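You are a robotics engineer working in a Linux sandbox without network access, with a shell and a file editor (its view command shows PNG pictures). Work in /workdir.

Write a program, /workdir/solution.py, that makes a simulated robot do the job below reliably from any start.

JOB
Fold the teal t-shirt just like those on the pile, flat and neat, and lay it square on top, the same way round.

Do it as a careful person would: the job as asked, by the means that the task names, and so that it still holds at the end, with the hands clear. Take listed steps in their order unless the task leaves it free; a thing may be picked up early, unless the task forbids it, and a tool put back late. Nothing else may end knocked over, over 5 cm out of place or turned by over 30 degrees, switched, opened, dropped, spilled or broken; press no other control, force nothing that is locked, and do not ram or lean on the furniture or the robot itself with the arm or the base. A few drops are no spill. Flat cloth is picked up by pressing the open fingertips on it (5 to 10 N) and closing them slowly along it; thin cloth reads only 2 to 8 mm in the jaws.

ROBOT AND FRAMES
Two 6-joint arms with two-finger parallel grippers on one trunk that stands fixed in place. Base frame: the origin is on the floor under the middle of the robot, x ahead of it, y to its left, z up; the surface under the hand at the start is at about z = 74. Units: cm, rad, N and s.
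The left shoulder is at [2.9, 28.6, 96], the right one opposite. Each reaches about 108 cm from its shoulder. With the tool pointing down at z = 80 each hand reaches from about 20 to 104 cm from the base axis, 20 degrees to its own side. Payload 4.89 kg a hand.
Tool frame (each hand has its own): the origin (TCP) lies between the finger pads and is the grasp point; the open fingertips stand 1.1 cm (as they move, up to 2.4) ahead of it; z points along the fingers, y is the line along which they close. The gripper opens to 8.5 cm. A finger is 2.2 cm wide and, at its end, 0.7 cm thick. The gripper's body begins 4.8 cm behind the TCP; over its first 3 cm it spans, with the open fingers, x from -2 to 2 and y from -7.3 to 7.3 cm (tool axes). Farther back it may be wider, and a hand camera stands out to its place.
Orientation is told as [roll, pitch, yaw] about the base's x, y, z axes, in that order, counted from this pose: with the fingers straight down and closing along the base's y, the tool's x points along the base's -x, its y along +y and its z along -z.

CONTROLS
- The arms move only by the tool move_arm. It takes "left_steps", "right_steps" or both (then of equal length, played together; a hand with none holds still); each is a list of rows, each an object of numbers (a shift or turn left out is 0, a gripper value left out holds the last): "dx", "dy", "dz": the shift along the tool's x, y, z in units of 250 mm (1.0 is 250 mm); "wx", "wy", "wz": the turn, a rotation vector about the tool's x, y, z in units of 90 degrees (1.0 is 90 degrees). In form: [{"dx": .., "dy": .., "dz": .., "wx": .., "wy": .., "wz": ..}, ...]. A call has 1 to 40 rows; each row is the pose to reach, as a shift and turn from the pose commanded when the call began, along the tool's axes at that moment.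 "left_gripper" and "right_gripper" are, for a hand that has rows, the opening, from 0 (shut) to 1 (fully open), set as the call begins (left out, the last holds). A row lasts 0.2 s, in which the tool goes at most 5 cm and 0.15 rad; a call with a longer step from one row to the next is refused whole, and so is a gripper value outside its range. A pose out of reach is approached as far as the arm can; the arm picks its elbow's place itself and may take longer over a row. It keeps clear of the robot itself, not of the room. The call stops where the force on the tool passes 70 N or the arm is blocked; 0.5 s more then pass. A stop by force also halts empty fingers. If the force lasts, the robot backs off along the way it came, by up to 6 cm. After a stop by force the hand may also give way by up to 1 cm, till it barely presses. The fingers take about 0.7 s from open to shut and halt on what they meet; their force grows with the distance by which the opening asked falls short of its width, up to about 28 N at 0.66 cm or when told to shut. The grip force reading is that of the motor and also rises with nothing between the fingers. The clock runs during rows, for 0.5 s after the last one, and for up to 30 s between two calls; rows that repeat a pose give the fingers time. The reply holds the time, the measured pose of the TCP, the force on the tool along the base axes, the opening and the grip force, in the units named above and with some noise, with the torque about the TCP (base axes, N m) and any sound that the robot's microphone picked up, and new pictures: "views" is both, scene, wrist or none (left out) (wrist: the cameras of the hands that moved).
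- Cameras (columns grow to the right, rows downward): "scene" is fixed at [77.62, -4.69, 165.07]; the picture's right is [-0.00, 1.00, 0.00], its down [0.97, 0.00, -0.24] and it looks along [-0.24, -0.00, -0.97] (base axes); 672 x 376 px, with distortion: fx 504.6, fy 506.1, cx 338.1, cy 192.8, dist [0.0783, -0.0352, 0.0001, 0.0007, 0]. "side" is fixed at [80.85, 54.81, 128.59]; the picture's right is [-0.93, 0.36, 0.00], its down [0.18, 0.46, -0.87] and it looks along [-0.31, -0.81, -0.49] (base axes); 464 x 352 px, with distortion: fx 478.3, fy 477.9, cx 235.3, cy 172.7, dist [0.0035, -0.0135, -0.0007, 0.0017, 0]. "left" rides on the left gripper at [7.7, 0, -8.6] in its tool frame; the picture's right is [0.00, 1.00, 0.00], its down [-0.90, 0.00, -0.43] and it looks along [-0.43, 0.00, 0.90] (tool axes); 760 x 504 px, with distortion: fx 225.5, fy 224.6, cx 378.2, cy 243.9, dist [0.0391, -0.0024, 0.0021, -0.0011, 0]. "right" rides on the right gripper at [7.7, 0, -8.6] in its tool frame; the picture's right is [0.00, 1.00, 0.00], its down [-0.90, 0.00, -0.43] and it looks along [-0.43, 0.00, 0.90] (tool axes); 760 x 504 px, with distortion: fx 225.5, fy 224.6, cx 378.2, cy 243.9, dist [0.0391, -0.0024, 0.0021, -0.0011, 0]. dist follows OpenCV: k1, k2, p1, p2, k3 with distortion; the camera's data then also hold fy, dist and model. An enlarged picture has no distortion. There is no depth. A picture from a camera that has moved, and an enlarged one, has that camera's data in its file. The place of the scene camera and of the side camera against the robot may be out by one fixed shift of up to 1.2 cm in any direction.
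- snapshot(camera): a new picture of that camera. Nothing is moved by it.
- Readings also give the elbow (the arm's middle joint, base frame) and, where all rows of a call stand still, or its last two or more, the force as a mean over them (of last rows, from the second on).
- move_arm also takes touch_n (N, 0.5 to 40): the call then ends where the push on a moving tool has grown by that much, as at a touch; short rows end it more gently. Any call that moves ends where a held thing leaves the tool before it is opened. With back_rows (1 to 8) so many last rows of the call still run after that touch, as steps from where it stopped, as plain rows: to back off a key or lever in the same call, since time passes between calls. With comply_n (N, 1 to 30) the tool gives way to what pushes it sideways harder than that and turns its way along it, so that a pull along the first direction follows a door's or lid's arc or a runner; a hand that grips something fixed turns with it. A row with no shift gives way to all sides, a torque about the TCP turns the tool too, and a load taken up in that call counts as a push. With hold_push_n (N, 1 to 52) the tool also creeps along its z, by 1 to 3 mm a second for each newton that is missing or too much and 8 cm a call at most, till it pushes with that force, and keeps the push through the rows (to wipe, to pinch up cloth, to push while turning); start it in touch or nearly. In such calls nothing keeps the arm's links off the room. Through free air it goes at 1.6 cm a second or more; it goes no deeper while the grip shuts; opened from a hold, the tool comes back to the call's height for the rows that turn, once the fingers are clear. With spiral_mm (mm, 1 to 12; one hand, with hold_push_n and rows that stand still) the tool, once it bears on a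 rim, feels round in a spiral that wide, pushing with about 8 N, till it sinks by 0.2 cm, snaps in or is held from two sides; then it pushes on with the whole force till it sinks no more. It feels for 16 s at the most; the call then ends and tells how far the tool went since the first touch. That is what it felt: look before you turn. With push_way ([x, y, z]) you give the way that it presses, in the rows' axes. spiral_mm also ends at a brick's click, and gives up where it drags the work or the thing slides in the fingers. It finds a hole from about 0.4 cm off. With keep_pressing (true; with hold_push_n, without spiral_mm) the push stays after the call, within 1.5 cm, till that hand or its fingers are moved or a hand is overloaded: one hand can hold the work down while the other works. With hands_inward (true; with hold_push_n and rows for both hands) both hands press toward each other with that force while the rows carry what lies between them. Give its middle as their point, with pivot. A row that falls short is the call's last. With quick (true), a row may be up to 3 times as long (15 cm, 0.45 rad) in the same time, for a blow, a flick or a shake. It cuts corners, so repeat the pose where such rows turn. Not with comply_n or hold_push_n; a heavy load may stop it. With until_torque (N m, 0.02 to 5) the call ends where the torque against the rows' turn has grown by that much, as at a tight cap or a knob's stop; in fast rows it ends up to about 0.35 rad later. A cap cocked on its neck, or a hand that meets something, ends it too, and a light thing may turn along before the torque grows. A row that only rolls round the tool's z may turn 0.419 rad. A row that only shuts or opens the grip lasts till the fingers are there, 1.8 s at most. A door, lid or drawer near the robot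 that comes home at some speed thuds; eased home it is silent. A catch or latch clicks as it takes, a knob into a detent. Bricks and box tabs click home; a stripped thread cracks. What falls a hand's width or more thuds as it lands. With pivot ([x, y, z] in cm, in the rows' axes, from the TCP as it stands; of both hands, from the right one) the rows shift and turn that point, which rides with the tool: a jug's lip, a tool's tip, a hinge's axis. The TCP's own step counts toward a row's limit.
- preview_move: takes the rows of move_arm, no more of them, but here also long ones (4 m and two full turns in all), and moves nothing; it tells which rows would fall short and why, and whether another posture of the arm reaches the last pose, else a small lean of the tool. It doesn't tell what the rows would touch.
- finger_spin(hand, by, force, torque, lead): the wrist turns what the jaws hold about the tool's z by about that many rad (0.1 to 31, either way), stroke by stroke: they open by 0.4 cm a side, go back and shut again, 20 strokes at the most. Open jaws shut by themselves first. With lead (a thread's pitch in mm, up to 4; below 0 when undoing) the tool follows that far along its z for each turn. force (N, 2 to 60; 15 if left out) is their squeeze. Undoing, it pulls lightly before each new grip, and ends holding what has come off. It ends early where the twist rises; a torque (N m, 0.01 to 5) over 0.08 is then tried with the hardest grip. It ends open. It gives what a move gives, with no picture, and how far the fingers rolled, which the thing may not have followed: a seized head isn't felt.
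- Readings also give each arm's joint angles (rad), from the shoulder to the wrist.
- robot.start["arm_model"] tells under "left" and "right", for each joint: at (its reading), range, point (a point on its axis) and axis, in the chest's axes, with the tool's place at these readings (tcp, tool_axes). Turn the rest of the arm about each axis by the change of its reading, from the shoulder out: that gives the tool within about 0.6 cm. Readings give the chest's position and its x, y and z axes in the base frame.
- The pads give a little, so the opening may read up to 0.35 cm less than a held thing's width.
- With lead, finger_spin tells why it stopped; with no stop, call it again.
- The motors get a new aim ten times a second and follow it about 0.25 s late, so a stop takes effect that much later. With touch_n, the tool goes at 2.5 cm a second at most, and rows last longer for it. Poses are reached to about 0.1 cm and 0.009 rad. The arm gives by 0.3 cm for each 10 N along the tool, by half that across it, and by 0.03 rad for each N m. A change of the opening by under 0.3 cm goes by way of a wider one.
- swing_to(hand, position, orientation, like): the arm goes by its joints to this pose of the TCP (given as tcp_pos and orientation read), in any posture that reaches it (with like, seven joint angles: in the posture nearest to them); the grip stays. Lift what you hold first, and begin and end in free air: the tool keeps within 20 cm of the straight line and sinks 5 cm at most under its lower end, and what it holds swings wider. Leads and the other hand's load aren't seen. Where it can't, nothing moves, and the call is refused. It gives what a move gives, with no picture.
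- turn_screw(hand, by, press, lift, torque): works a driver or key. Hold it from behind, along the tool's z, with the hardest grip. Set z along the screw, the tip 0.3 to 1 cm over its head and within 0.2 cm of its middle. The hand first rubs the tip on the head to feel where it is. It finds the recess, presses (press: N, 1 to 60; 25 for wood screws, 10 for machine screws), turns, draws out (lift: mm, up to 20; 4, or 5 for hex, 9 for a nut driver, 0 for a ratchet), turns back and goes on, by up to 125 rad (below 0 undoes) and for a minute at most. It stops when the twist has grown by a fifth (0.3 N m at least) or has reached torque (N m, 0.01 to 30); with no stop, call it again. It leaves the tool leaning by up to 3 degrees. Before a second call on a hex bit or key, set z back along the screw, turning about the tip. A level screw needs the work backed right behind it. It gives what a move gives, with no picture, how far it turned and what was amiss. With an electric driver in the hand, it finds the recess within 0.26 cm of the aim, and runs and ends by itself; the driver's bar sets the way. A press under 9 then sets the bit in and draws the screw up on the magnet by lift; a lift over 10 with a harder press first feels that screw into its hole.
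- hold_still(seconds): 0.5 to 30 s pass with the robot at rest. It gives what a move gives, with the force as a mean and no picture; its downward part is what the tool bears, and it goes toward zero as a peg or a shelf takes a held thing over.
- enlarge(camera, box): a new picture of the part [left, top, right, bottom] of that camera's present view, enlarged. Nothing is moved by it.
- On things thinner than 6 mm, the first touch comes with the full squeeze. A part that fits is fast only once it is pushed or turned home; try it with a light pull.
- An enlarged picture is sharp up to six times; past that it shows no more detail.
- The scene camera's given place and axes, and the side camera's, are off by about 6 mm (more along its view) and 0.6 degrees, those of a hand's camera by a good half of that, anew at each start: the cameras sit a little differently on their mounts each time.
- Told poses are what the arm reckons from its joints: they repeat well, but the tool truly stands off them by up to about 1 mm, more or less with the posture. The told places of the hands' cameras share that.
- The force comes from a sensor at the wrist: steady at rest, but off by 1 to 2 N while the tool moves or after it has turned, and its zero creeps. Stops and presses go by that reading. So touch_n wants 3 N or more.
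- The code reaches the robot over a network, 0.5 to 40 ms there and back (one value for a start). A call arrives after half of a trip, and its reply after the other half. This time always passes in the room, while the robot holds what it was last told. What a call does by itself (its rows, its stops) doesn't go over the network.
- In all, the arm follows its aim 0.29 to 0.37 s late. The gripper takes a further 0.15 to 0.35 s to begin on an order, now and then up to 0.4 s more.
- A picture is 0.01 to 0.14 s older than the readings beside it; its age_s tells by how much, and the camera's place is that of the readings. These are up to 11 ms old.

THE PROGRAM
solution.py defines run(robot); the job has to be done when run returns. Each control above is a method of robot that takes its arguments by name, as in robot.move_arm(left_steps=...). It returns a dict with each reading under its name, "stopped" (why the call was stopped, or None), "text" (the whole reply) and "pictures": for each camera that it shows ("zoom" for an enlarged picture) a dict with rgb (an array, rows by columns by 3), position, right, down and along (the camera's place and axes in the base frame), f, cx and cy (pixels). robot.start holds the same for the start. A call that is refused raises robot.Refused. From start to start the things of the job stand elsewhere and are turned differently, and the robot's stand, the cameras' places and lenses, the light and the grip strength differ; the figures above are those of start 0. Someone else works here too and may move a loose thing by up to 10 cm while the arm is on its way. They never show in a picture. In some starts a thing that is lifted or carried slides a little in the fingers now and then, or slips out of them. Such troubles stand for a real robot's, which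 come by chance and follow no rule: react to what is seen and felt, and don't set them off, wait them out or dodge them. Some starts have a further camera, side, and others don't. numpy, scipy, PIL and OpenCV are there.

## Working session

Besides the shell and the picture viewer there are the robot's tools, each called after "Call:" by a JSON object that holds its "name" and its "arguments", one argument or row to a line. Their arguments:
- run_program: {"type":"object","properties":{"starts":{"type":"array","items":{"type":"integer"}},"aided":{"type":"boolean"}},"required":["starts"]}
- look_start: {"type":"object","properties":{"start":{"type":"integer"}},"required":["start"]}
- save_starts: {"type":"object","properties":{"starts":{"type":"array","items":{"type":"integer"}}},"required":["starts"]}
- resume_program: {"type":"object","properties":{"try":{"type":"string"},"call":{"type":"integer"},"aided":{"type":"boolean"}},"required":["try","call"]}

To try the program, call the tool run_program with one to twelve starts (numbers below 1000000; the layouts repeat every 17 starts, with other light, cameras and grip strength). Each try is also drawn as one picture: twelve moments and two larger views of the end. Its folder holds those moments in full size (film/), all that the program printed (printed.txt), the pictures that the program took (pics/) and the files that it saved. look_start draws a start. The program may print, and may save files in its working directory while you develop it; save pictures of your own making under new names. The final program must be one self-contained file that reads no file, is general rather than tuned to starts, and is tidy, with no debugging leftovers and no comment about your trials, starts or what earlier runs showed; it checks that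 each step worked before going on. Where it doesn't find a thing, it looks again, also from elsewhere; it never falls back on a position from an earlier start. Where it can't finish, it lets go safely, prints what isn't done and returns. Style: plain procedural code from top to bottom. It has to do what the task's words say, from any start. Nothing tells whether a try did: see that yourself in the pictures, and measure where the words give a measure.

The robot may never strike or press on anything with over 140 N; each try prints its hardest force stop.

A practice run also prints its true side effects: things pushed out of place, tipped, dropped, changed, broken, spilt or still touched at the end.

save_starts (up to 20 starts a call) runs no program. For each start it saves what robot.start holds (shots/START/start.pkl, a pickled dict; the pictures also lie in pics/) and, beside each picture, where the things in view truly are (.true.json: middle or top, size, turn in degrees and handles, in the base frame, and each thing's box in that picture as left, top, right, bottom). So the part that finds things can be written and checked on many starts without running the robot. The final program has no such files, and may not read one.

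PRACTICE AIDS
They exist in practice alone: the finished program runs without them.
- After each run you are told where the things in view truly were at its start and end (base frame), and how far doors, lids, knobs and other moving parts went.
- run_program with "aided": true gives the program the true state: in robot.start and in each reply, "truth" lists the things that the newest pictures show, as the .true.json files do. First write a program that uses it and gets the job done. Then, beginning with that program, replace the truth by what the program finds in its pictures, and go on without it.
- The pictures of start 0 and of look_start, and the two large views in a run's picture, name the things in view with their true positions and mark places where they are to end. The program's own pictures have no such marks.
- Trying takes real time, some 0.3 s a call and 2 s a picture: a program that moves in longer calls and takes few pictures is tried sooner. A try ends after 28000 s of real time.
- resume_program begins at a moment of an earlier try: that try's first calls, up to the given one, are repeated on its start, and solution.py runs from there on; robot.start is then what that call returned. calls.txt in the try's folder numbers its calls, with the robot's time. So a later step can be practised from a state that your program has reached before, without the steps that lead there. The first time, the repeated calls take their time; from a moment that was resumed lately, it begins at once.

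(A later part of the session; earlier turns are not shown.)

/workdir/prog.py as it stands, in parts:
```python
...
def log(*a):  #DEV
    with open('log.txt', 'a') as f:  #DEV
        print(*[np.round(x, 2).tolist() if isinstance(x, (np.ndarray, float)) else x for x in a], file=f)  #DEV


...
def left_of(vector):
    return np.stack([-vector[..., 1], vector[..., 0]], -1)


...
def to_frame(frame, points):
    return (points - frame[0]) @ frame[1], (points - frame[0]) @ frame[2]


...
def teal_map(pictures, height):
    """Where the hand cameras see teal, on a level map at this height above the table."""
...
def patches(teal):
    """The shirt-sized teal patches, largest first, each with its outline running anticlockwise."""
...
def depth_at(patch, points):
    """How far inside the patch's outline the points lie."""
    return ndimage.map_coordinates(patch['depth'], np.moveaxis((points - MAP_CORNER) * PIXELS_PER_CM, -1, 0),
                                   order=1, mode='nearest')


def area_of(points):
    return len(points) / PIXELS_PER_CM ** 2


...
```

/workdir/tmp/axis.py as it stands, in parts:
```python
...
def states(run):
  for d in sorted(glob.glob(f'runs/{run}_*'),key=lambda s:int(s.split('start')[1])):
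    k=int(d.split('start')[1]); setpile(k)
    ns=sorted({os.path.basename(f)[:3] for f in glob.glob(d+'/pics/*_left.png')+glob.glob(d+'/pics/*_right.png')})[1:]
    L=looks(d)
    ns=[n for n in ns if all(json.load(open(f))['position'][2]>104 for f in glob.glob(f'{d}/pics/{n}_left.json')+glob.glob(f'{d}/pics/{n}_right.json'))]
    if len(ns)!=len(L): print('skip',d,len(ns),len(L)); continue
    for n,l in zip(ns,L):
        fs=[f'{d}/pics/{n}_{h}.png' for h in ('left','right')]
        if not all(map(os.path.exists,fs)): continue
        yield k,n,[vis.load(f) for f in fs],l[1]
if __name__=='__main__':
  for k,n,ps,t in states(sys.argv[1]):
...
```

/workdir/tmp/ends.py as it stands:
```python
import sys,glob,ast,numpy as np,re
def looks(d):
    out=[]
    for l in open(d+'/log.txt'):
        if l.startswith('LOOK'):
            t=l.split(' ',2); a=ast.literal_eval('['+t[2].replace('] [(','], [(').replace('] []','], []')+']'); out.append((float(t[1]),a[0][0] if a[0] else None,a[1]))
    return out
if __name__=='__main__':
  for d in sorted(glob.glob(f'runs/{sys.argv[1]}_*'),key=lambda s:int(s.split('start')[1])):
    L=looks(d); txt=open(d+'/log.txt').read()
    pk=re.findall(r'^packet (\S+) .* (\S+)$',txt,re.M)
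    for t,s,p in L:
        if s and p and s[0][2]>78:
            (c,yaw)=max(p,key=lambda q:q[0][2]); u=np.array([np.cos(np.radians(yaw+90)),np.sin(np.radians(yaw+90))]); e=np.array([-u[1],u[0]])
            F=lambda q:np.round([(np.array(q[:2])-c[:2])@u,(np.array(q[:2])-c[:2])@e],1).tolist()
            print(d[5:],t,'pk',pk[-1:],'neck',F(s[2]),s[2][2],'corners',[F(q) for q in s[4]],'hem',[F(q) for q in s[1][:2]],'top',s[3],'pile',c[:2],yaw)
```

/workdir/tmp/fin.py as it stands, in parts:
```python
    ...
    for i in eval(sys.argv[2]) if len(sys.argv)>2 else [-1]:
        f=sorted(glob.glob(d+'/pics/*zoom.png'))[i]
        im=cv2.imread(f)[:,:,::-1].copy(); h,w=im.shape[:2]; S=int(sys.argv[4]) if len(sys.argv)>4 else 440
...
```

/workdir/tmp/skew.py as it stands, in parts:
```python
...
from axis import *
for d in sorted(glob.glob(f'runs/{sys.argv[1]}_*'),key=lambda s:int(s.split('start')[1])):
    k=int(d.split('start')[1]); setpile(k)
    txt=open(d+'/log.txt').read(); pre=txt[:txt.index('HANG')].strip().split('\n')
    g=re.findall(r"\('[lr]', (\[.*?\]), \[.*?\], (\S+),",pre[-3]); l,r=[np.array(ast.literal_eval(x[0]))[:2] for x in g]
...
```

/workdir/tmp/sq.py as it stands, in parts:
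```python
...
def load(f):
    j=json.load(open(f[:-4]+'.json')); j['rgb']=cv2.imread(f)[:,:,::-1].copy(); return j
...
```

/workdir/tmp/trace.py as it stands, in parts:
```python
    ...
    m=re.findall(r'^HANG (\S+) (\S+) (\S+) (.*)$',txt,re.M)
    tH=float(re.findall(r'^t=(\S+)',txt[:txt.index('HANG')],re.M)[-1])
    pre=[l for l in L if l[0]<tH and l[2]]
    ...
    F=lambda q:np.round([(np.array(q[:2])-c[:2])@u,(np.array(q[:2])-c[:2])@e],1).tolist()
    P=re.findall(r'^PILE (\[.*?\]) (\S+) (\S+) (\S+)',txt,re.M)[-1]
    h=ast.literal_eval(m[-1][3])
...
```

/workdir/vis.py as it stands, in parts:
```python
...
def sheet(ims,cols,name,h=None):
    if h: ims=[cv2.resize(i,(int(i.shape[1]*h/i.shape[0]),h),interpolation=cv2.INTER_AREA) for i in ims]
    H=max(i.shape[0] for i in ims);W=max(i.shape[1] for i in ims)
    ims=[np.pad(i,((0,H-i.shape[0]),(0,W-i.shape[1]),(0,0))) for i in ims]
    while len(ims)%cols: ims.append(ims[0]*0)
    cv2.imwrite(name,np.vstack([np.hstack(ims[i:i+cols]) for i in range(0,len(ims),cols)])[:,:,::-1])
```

View /workdir/tmp/a.png

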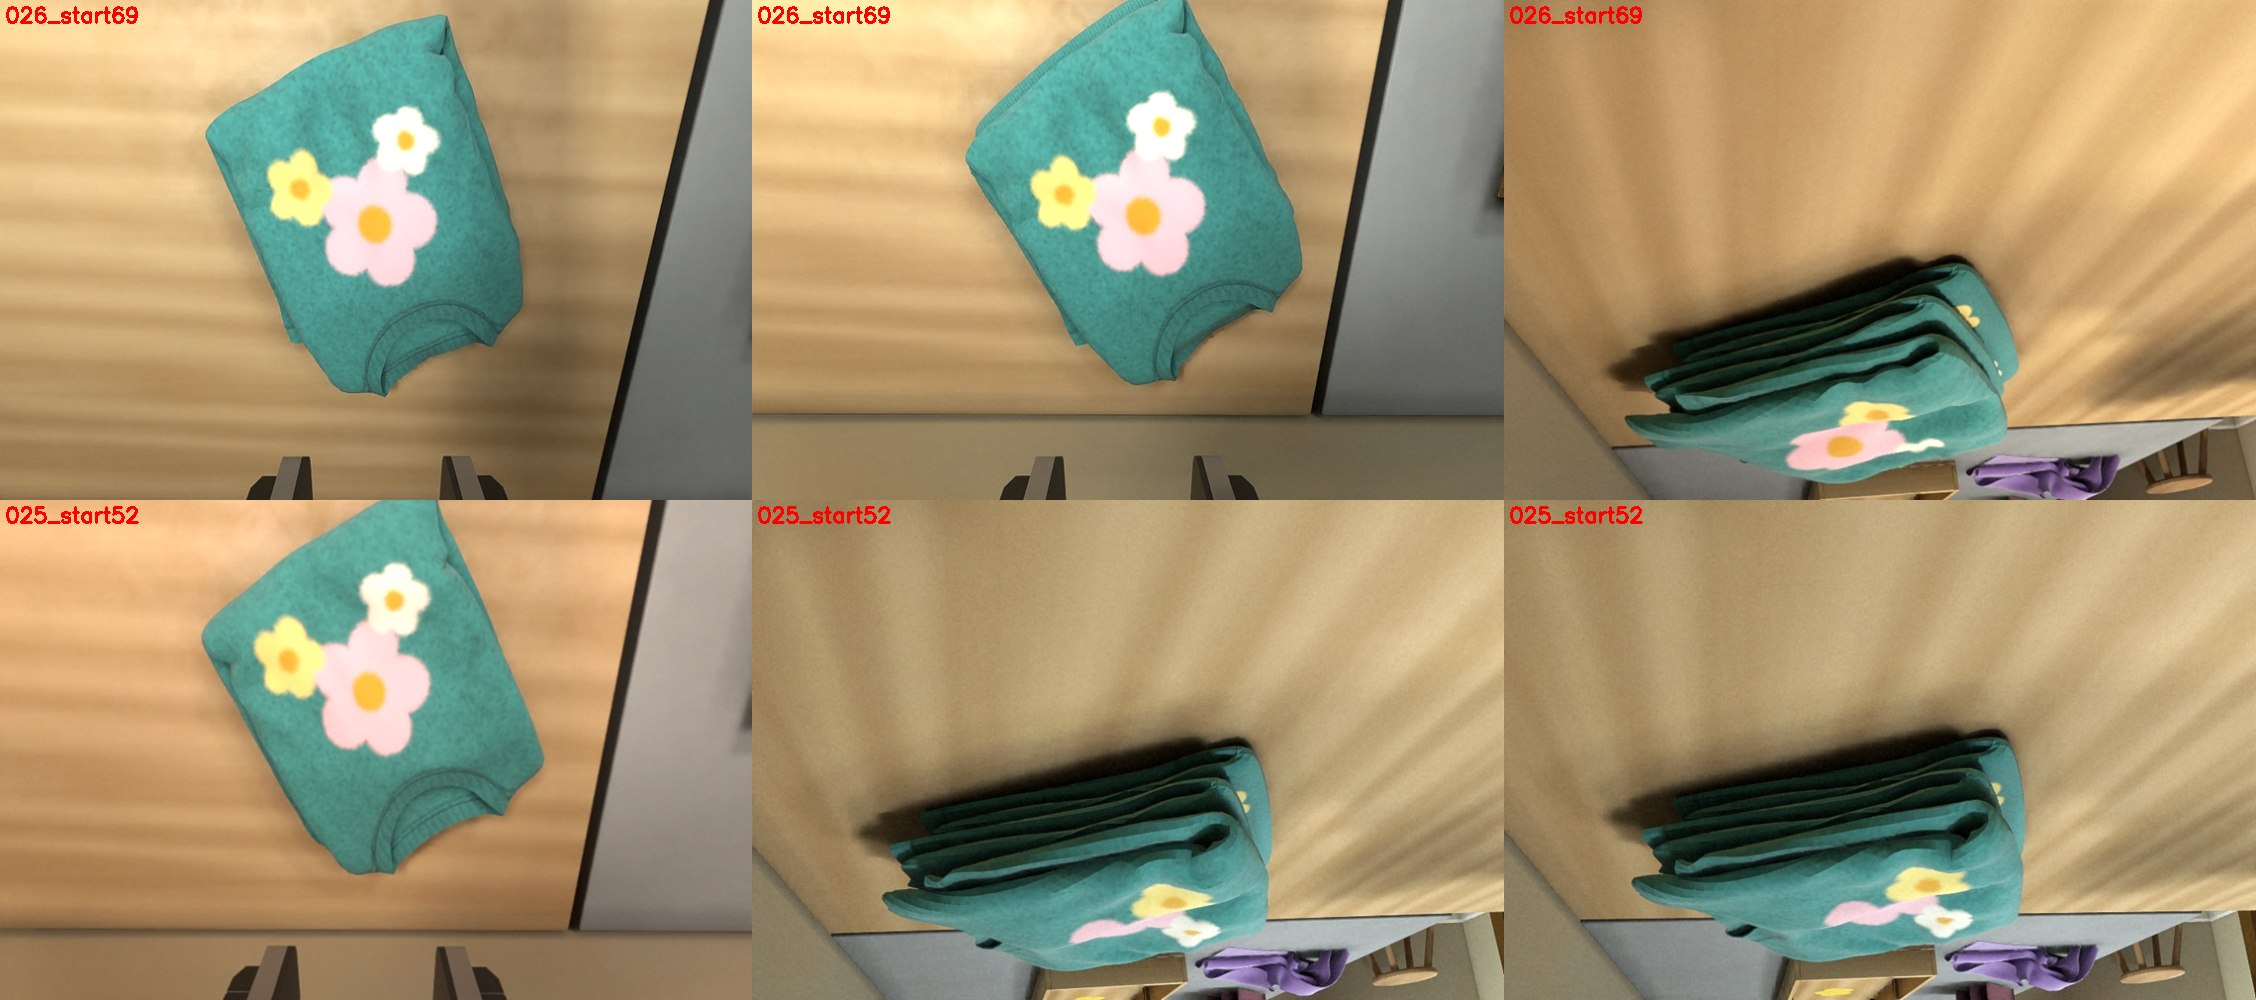

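```bash
cd /workdir; cat > tmp/chk.py <<'E'
import sys,re,ast; sys.path.insert(0,'/workdir/tmp')
from axis import *
def cases(run):
  for d in sorted(glob.glob(f'runs/{run}_*'),key=lambda s:int(s.split('start')[1])):
    txt=open(d+'/log.txt').read()
    if 'HANG' not in txt: continue
    tH=float(re.findall(r'^t=(\S+)',txt[:txt.index('HANG')],re.M)[-1])
    calls={int(l.split()[0]):float(l.split()[1]) for l in open(d+'/calls.txt') if l.split()[0].isdigit()}
    fs=[f for f in sorted(glob.glob(d+'/pics/*_left.png')) if not os.path.exists(f.replace('left','right'))]
    js=[json.load(open(f[:-4]+'.json')) for f in fs]
    m=re.findall(r'^PILE (\[.*?\]) (\S+) (\S+) (\S+) (\S+) (\[.*?\])',txt[:txt.index('HANG')],re.M)[-1]
    c=np.array(ast.literal_eval(m[0])); a=np.radians(float(m[1])+90); u=np.array([np.cos(a),np.sin(a)])
    near=[f for f,j in zip(fs,js) if np.linalg.norm(np.array(j['position'][:2])-c+[4.7,0])<2.5]
    nP=len([1 for x in re.findall(r'^PILE (\[.*?\])',txt[:txt.index('HANG')],re.M) if np.linalg.norm(np.array(ast.literal_eval(x))-c)<2.5])
    L=[l for l in looks(d) if l[0]>tH and l[1]][0]
    (tc,yaw)=max(L[2],key=lambda q:q[0][2]); tu=np.array([np.cos(np.radians(yaw+90)),np.sin(np.radians(yaw+90))]); tf=(np.array(tc[:2]),P.left_of(tu),tu)
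    after=sorted(f for f in near)
    zs=sorted(glob.glob(d+'/pics/*zoom.png'))
    pk=[f for f in sorted(glob.glob(d+'/pics/*_right.png')) if os.path.exists(f.replace('right','left'))][-1]
    post=[f for f in near if f>pk][0]; pre=[f for f in near if f<pk][-1]
    yield d,(c,P.left_of(u),u),float(m[2]),float(m[3]),float(m[4]),vis.load(pre),vis.load(post),tf,L[1]
if __name__=='__main__':
 for run in sys.argv[1:]:
  for d,fr,w,l,h,pre,post,tf,T in cases(run):
    out=[]
    for pic,H in((pre,h/2),(post,h+1)):
        s=[q for q in P.patches(P.teal_map([pic],H)) if P.depth_at(q,fr[0][None])[0]>0][0]
        s2=[q for q in P.patches(P.teal_map([pic],h+(2.5 if pic is post else 0))) if P.depth_at(q,fr[0][None])[0]>0][0]
        a,u=P.to_frame(fr,s['outline']); pa,pu=P.to_frame(fr,s2['print'])
        out.append(np.array([a.max(),-a.min(),u.max(),-u.min(),pu.max(),pa[pu>pu.max()-5].mean(),P.area_of(s2['print']),s['area']]))
    cs=np.array([P.to_frame(tf,np.array(q[:2])) for q in T[4]])
    print(d[5:],'over LRFN',(out[1][:4]-[w/2,w/2,l/2,l/2]).round(1),'print',(out[1]-out[0])[4:6].round(1),out[0][6].round(),out[1][6].round(),'area',(out[1]-out[0])[7].round(),'| true neck',np.round(P.to_frame(tf,np.array(T[2][:2])),1)-[0,10.35],T[2][2],'LRN',np.round([cs[:,0].max()-9.45,-cs[:,0].min()-9.45,-cs[:,1].min()-11.45],1))
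E
python3 tmp/chk.py 023 025 026
```

```text
023_start34 over LRFN [0.8 0.9 0.8 1. ] print [1.  1.5] 81.0 74.0 area 31.0 | true neck [3.2  0.25] 78.3 LRN [ 0.7 -0.7 -0.7]
023_start35 over LRFN [ 0.7  0.7 -0.6  1.7] print [ 0.2 -0.4] 86.0 80.0 area 29.0 | true neck [-0.2  -1.35] 78.3 LRN [ 0.1 -0.3 -0.1]
023_start36 over LRFN [ 0.5  0.1 -0.8  1.1] print [ 0.9 -0.1] 80.0 75.0 area 10.0 | true neck [ 1.6  -1.15] 78.3 LRN [-0.  -0.2 -0.5]
023_start37 over LRFN [1.6 0.1 0.8 0.9] print [2.5 1.9] 82.0 80.0 area 41.0 | true neck [3.1  0.95] 78.2 LRN [ 0.6 -1.7 -0.2]
023_start38 over LRFN [ 1.2  1.7 -0.5  1.3] print [0.7 2.1] 80.0 81.0 area 41.0 | true neck [ 2.8  -1.75] 78.6 LRN [ 1.2 -0.5  0.5]
023_start39 over LRFN [ 0.8 -0.4 -1.1  1.8] print [-1.4  1.3] 83.0 83.0 area 7.0 | true neck [ 2.2  -3.65] 78.3 LRN [ 0.4 -1.2  0.4]
023_start41 over LRFN [0.2 1.7 0.7 1.3] print [2.  0.3] 81.0 84.0 area 42.0 | true neck [-0.9   0.65] 78.3 LRN [-0.3 -0.3  0.1]Traceback (most recent call last):
  File "/workdir/tmp/chk.py", line 27, in <module>
    s=[q for q in P.patches(P.teal_map([pic],H)) if P.depth_at(q,fr[0][None])[0]>0][0]
      ~~~~~~~~~~~~~~~~~~~~~~~~~~~~~~~~~~~~~~~~~~~~~~~~~~~~~~~~~~~~~~~~~~~~~~~~~~~~~^^^
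IndexError: list index out of range
```

```bash
cd /workdir; python3 tmp/chk.py 025 026 2>&1 | tail -30
```

```text
025_start51 over LRFN [ 1.1  0.2 -0.8  1.7] print [0.  0.5] 86.0 85.0 area 21.0 | true neck [ 1.5  -1.05] 78.3 LRN [ 0.6 -1.  -0.3]
Traceback (most recent call last):
  File "/workdir/tmp/chk.py", line 27, in <module>
    s=[q for q in P.patches(P.teal_map([pic],H)) if P.depth_at(q,fr[0][None])[0]>0][0]
      ~~~~~~~~~~~~~~~~~~~~~~~~~~~~~~~~~~~~~~~~~~~~~~~~~~~~~~~~~~~~~~~~~~~~~~~~~~~~~^^^
IndexError: list index out of range
```

```bash
cd /workdir; python3 - <<'E'
s=open('tmp/chk.py').read()
s=s.replace("post=[f for f in near if f>pk][0]; pre=[f for f in near if f<pk][-1]","post=[f for f in fs if f>pk][0]; pre=[f for f in fs if f<pk][-1]")
s=s.replace("c=np.array(ast.literal_eval(m[0]));","c=np.array(ast.literal_eval(m[0])); ")
s=s.replace("if P.depth_at(q,fr[0][None])[0]>0][0]","if np.linalg.norm(q['middle']-fr[0])<8][0]")
open('tmp/chk.py','w').write(s)
E
python3 tmp/chk.py 023 025 026 2>&1 | tail -40
```

```text
023_start34 over LRFN [0.8 0.9 0.8 1. ] print [1.  1.5] 81.0 74.0 area 31.0 | true neck [3.2  0.25] 78.3 LRN [ 0.7 -0.7 -0.7]
023_start35 over LRFN [ 0.7  0.7 -0.6  1.7] print [ 0.2 -0.4] 86.0 80.0 area 29.0 | true neck [-0.2  -1.35] 78.3 LRN [ 0.1 -0.3 -0.1]
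023_start36 over LRFN [ 0.5  0.1 -0.8  1.1] print [ 0.9 -0.1] 80.0 75.0 area 10.0 | true neck [ 1.6  -1.15] 78.3 LRN [-0.  -0.2 -0.5]
023_start37 over LRFN [1.6 0.1 0.8 0.9] print [2.5 1.9] 82.0 80.0 area 41.0 | true neck [3.1  0.95] 78.2 LRN [ 0.6 -1.7 -0.2]
023_start38 over LRFN [ 1.2  1.7 -0.5  1.3] print [0.7 2.1] 80.0 81.0 area 41.0 | true neck [ 2.8  -1.75] 78.6 LRN [ 1.2 -0.5  0.5]
023_start39 over LRFN [ 0.8 -0.4 -1.1  1.8] print [-1.4  1.3] 83.0 83.0 area 7.0 | true neck [ 2.2  -3.65] 78.3 LRN [ 0.4 -1.2  0.4]
023_start41 over LRFN [0.2 1.7 0.7 1.3] print [2.  0.3] 81.0 84.0 area 42.0 | true neck [-0.9   0.65] 78.3 LRN [-0.3 -0.3  0.1]
023_start43 over LRFN [ 0.8 -0.3 -1.1  1.3] print [0.4 1.7] 84.0 86.0 area -97.0 | true neck [ 2.3  -2.85] 78.3 LRN [ 0.  -0.9 -0.1]
023_start44 over LRFN [ 0.8  0.2 -0.8  2.3] print [0.4 0.5] 84.0 80.0 area 28.0 | true neck [ 1.1  -1.25] 78.3 LRN [ 0.4 -0.7  1. ]
023_start46 over LRFN [ 0.7  0.  -1.1  1.3] print [-0.5  0.9] 81.0 78.0 area 4.0 | true neck [ 0.7  -4.05] 78.3 LRN [ 0.1 -0.7 -0. ]
023_start47 over LRFN [ 2.2  1.5 -0.2  1.1] print [ 1.6 -0.1] 82.0 84.0 area 53.0 | true neck [ 0.   -1.05] 78.3 LRN [ 0.9  0.1 -0.3]
023_start50 over LRFN [ 0.4  0.3 -1.2  2.6] print [-0.6  0.9] 85.0 87.0 area 25.0 | true neck [ 0.9  -2.55] 78.3 LRN [-0.4 -0.6  1.2]
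025_start51 over LRFN [ 1.1  0.2 -0.8  1.7] print [0.  0.5] 86.0 85.0 area 21.0 | true neck [ 1.5  -1.05] 78.3 LRN [ 0.6 -1.  -0.3]
025_start52 over LRFN [ 1.  -0.1 -0.1  1.2] print [0.9 0.2] 87.0 88.0 area 136.0 | true neck [ 0.5  -0.35] 78.3 LRN [ 0.9 -0.8 -0.2]
025_start53 over LRFN [ 0.2  2.2 -1.7  2.6] print [-2.1 -0.3] 80.0 80.0 area 39.0 | true neck [ 0.1  -2.55] 78.4 LRN [-0.4  0.4  0.2]
025_start55 over LRFN [ 1.3  0.9 -0.8  2.1] print [0.2 0.1] 84.0 84.0 area 50.0 | true neck [ 0.2  -1.05] 78.3 LRN [0.7 0.1 0.7]
025_start56 over LRFN [ 2.2 -0.  -0.6  2.5] print [0.1 2. ] 85.0 85.0 area 62.0 | true neck [ 2.6  -0.75] 78.4 LRN [ 2.5 -1.1  1.2]
025_start57 over LRFN [0.9 0.9 0.  1.5] print [ 1.2 -0.9] 82.0 84.0 area 40.0 | true neck [-0.3  -0.35] 78.3 LRN [-0.7 -0.4  0.3]
025_start61 over LRFN [ 1.3  0.6 -0.8  2.1] print [0.3 0.2] 90.0 91.0 area 160.0 | true neck [ 0.1  -1.15] 78.3 LRN [ 0.6 -0.8  1.4]
025_start62 over LRFN [1.7 0.  0.4 2.2] print [0.9 1.5] 89.0 86.0 area 66.0 | true neck [ 2.3  -0.15] 78.3 LRN [ 1.4 -0.1  1. ]
025_start63 over LRFN [ 1.5  0.  -1.1  2.2] print [-0.3  0.6] 80.0 76.0 area 30.0 | true neck [ 1.9  -1.85] 78.3 LRN [ 1.  -0.8  0.8]
025_start64 over LRFN [ 0.5  1.6 -2.1  2.8] print [-1.3  0.1] 86.0 82.0 area 31.0 | true neck [ 1.8  -1.75] 78.3 LRN [ 1.5 -0.8  0.4]
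025_start65 over LRFN [ 2.2  0.2 -0.8  1.5] print [0.  1.3] 83.0 78.0 area 34.0 | true neck [ 2.9  -1.45] 78.3 LRN [ 1.2 -0.4  0.5]
025_start67 over LRFN [1.3 1.6 0.2 1.4] print [1.7 0.3] 84.0 84.0 area 73.0 | true neck [-0.1  -0.15] 78.3 LRN [0.5 1.2 0.8]
026_start68 over LRFN [1.3 0.3 1.  1. ] print [3.  0.5] 83.0 85.0 area 56.0 | true neck [-0.    1.35] 78.2 LRN [ 0.7 -0.7  0.2]
026_start69 over LRFN [1.2 0.2 1.5 0.6] print [3.  0.7] 82.0 82.0 area 43.0 | true neck [0.6  1.55] 77.6 LRN [ 0.6 -1.5 -0.8]
026_start70 over LRFN [ 1.6 -0.2  0.2  2.2] print [1.  0.9] 83.0 82.0 area 51.0 | true neck [ 1.3  -0.25] 78.3 LRN [ 0.9 -1.3  1. ]
026_start71 over LRFN [ 0.8  1.3 -0.   1.7] print [1.5 0.6] 87.0 80.0 area 47.0 | true neck [1.2  0.05] 78.3 LRN [ 0.1 -0.7  0.1]
026_start73 over LRFN [1.2 0.5 1.3 1.2] print [3.  0.6] 84.0 82.0 area 65.0 | true neck [1.   1.75] 77.5 LRN [ 0.4 -0.3 -0.9]
026_start74 over LRFN [ 1.   0.2 -0.   1.1] print [1.6 0.3] 85.0 86.0 area 30.0 | true neck [0.4  0.35] 78.3 LRN [ 0.7 -0.9 -0.1]
026_start75 over LRFN [2.3 0.  0.7 0.9] print [2.1 1.2] 84.0 84.0 area 46.0 | true neck [2.5  0.45] 78.3 LRN [ 0.9 -1.2  0.4]
026_start77 over LRFN [1.8 0.1 0.4 1.4] print [1.4 0.5] 84.0 84.0 area 51.0 | true neck [1.   0.25] 78.3 LRN [ 1.4 -0.6  0.4]
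026_start80 over LRFN [0.5 1.  0.1 1.7] print [ 1.5 -0.1] 83.0 79.0 area 52.0 | true neck [-0.7   0.15] 78.3 LRN [-0.8  0.1  0.1]
026_start81 over LRFN [1.  1.4 0.2 2. ] print [0.7 0.4] 87.0 83.0 area 62.0 | true neck [ 0.7  -0.45] 78.3 LRN [0.4 0.2 0.6]
026_start82 over LRFN [-0.2  1.2  0.4  1. ] print [1.7 0.4] 82.0 83.0 area 34.0 | true neck [0.7  0.55] 78.3 LRN [-0.8  0.5 -0.2]
026_start83 over LRFN [ 1.1  1.3  1.2 -0.5] print [ 6.9 -0.4] 85.0 83.0 area 45.0 | true neck [-0.1   2.35] 74.9 LRN [ 0.2  0.2 -3.8]
```

```bash
cd /workdir; cat > tmp/stage.py <<'E'
import glob,cv2,sys; sys.path.insert(0,'/workdir')
from vis import *
ims=[]
for d in sorted(glob.glob(f'runs/{sys.argv[1]}_*'),key=lambda s:int(s.split('start')[1])):
    zs=sorted(glob.glob(d+'/pics/*zoom.png'))
    pk=[f for f in sorted(glob.glob(d+'/pics/*_right.png')) if os.path.exists(f.replace('right','left'))][-1] if (os:=__import__('os')) else 0
    n=int(os.path.basename(pk)[:3]); zs=[z for z in zs if int(os.path.basename(z)[:3])<=n+1][-3:]
    row=[]
    for f,(a,b) in zip(zs,((.05,.8),(.2,.62),(.05,.62))):
        im=cv2.imread(f)[:,:,::-1].copy(); h,w=im.shape[:2]; S=330
        im=cv2.resize(im,(int(w*S/h),S),interpolation=cv2.INTER_AREA); w=im.shape[1]; im=im[:,int(a*w):int(b*w)]
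        g=im.astype(float); row.append(np.clip(g*(150/np.median(g[...,1])),0,255).astype(np.uint8))
    im=np.ascontiguousarray(np.hstack(row)); cv2.putText(im,d[5:],(5,22),0,0.7,(255,0,0),2); ims.append(im)
sheet(ims,3,'tmp/a.png')
E
python3 tmp/stage.py 026; grep -H "^side" runs/026_*/log.txt | sed 's/runs.026_//;s/.log.txt//' | awk -F'[][,]' '{print $1,$2,$4,$8,$12,$16,$19}'
```

```text
start68:side  9.53  9.47  9.69  9.65  9.34  9.21
start68:side  8.15  8.34  8.57  8.69  8.8  9.03
start69:side  8.64  8.93  8.99  8.72  8.68  8.75
start69:side  8.17  8.56  8.83  8.59  8.36  8.18
start70:side  8.95  9.16  9.33  9.49  9.18  9.16
start70:side  8.43  8.85  9.03  9.08  9.16  9.31
start71:side  8.45  8.58  8.82  8.8  8.54  8.69
start71:side  8.58  8.99  9.24  9.25  9.26  9.32
start73:side  8.48  8.89  9.05  8.92  9.03  9.19
start73:side  8.8  9.1  9.23  9.11  9.18  9.08
start74:side  8.7  9.0  9.17  8.99  9.06  8.92
start74:side  7.6  7.69  7.87  7.8  7.73  7.59
start75:side  8.51  8.8  8.76  8.88  8.67  8.73
start75:side  8.73  8.8  8.85  8.64  8.67  8.84
start77:side  8.38  8.74  8.78  8.79  9.01  8.88
start77:side  8.41  8.78  9.02  8.99  9.01  9.18
start80:side  8.06  8.55  8.79  8.67  8.52  8.66
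start80:side  8.71  9.12  9.52  9.61  9.61  9.75
start81:side  7.79  8.65  8.91  8.97  8.7  8.74
start81:side  8.93  9.35  9.67  9.79  9.79  9.69
start82:side  6.71  7.08  7.34  7.34  7.34  7.46
start82:side  8.56  8.79  9.26  9.48  9.7  9.95
start83:side  9.03  9.22  9.09  8.97  9.07  9.0
start83:side  8.98  9.31  9.68  9.56  9.43  9.52
```

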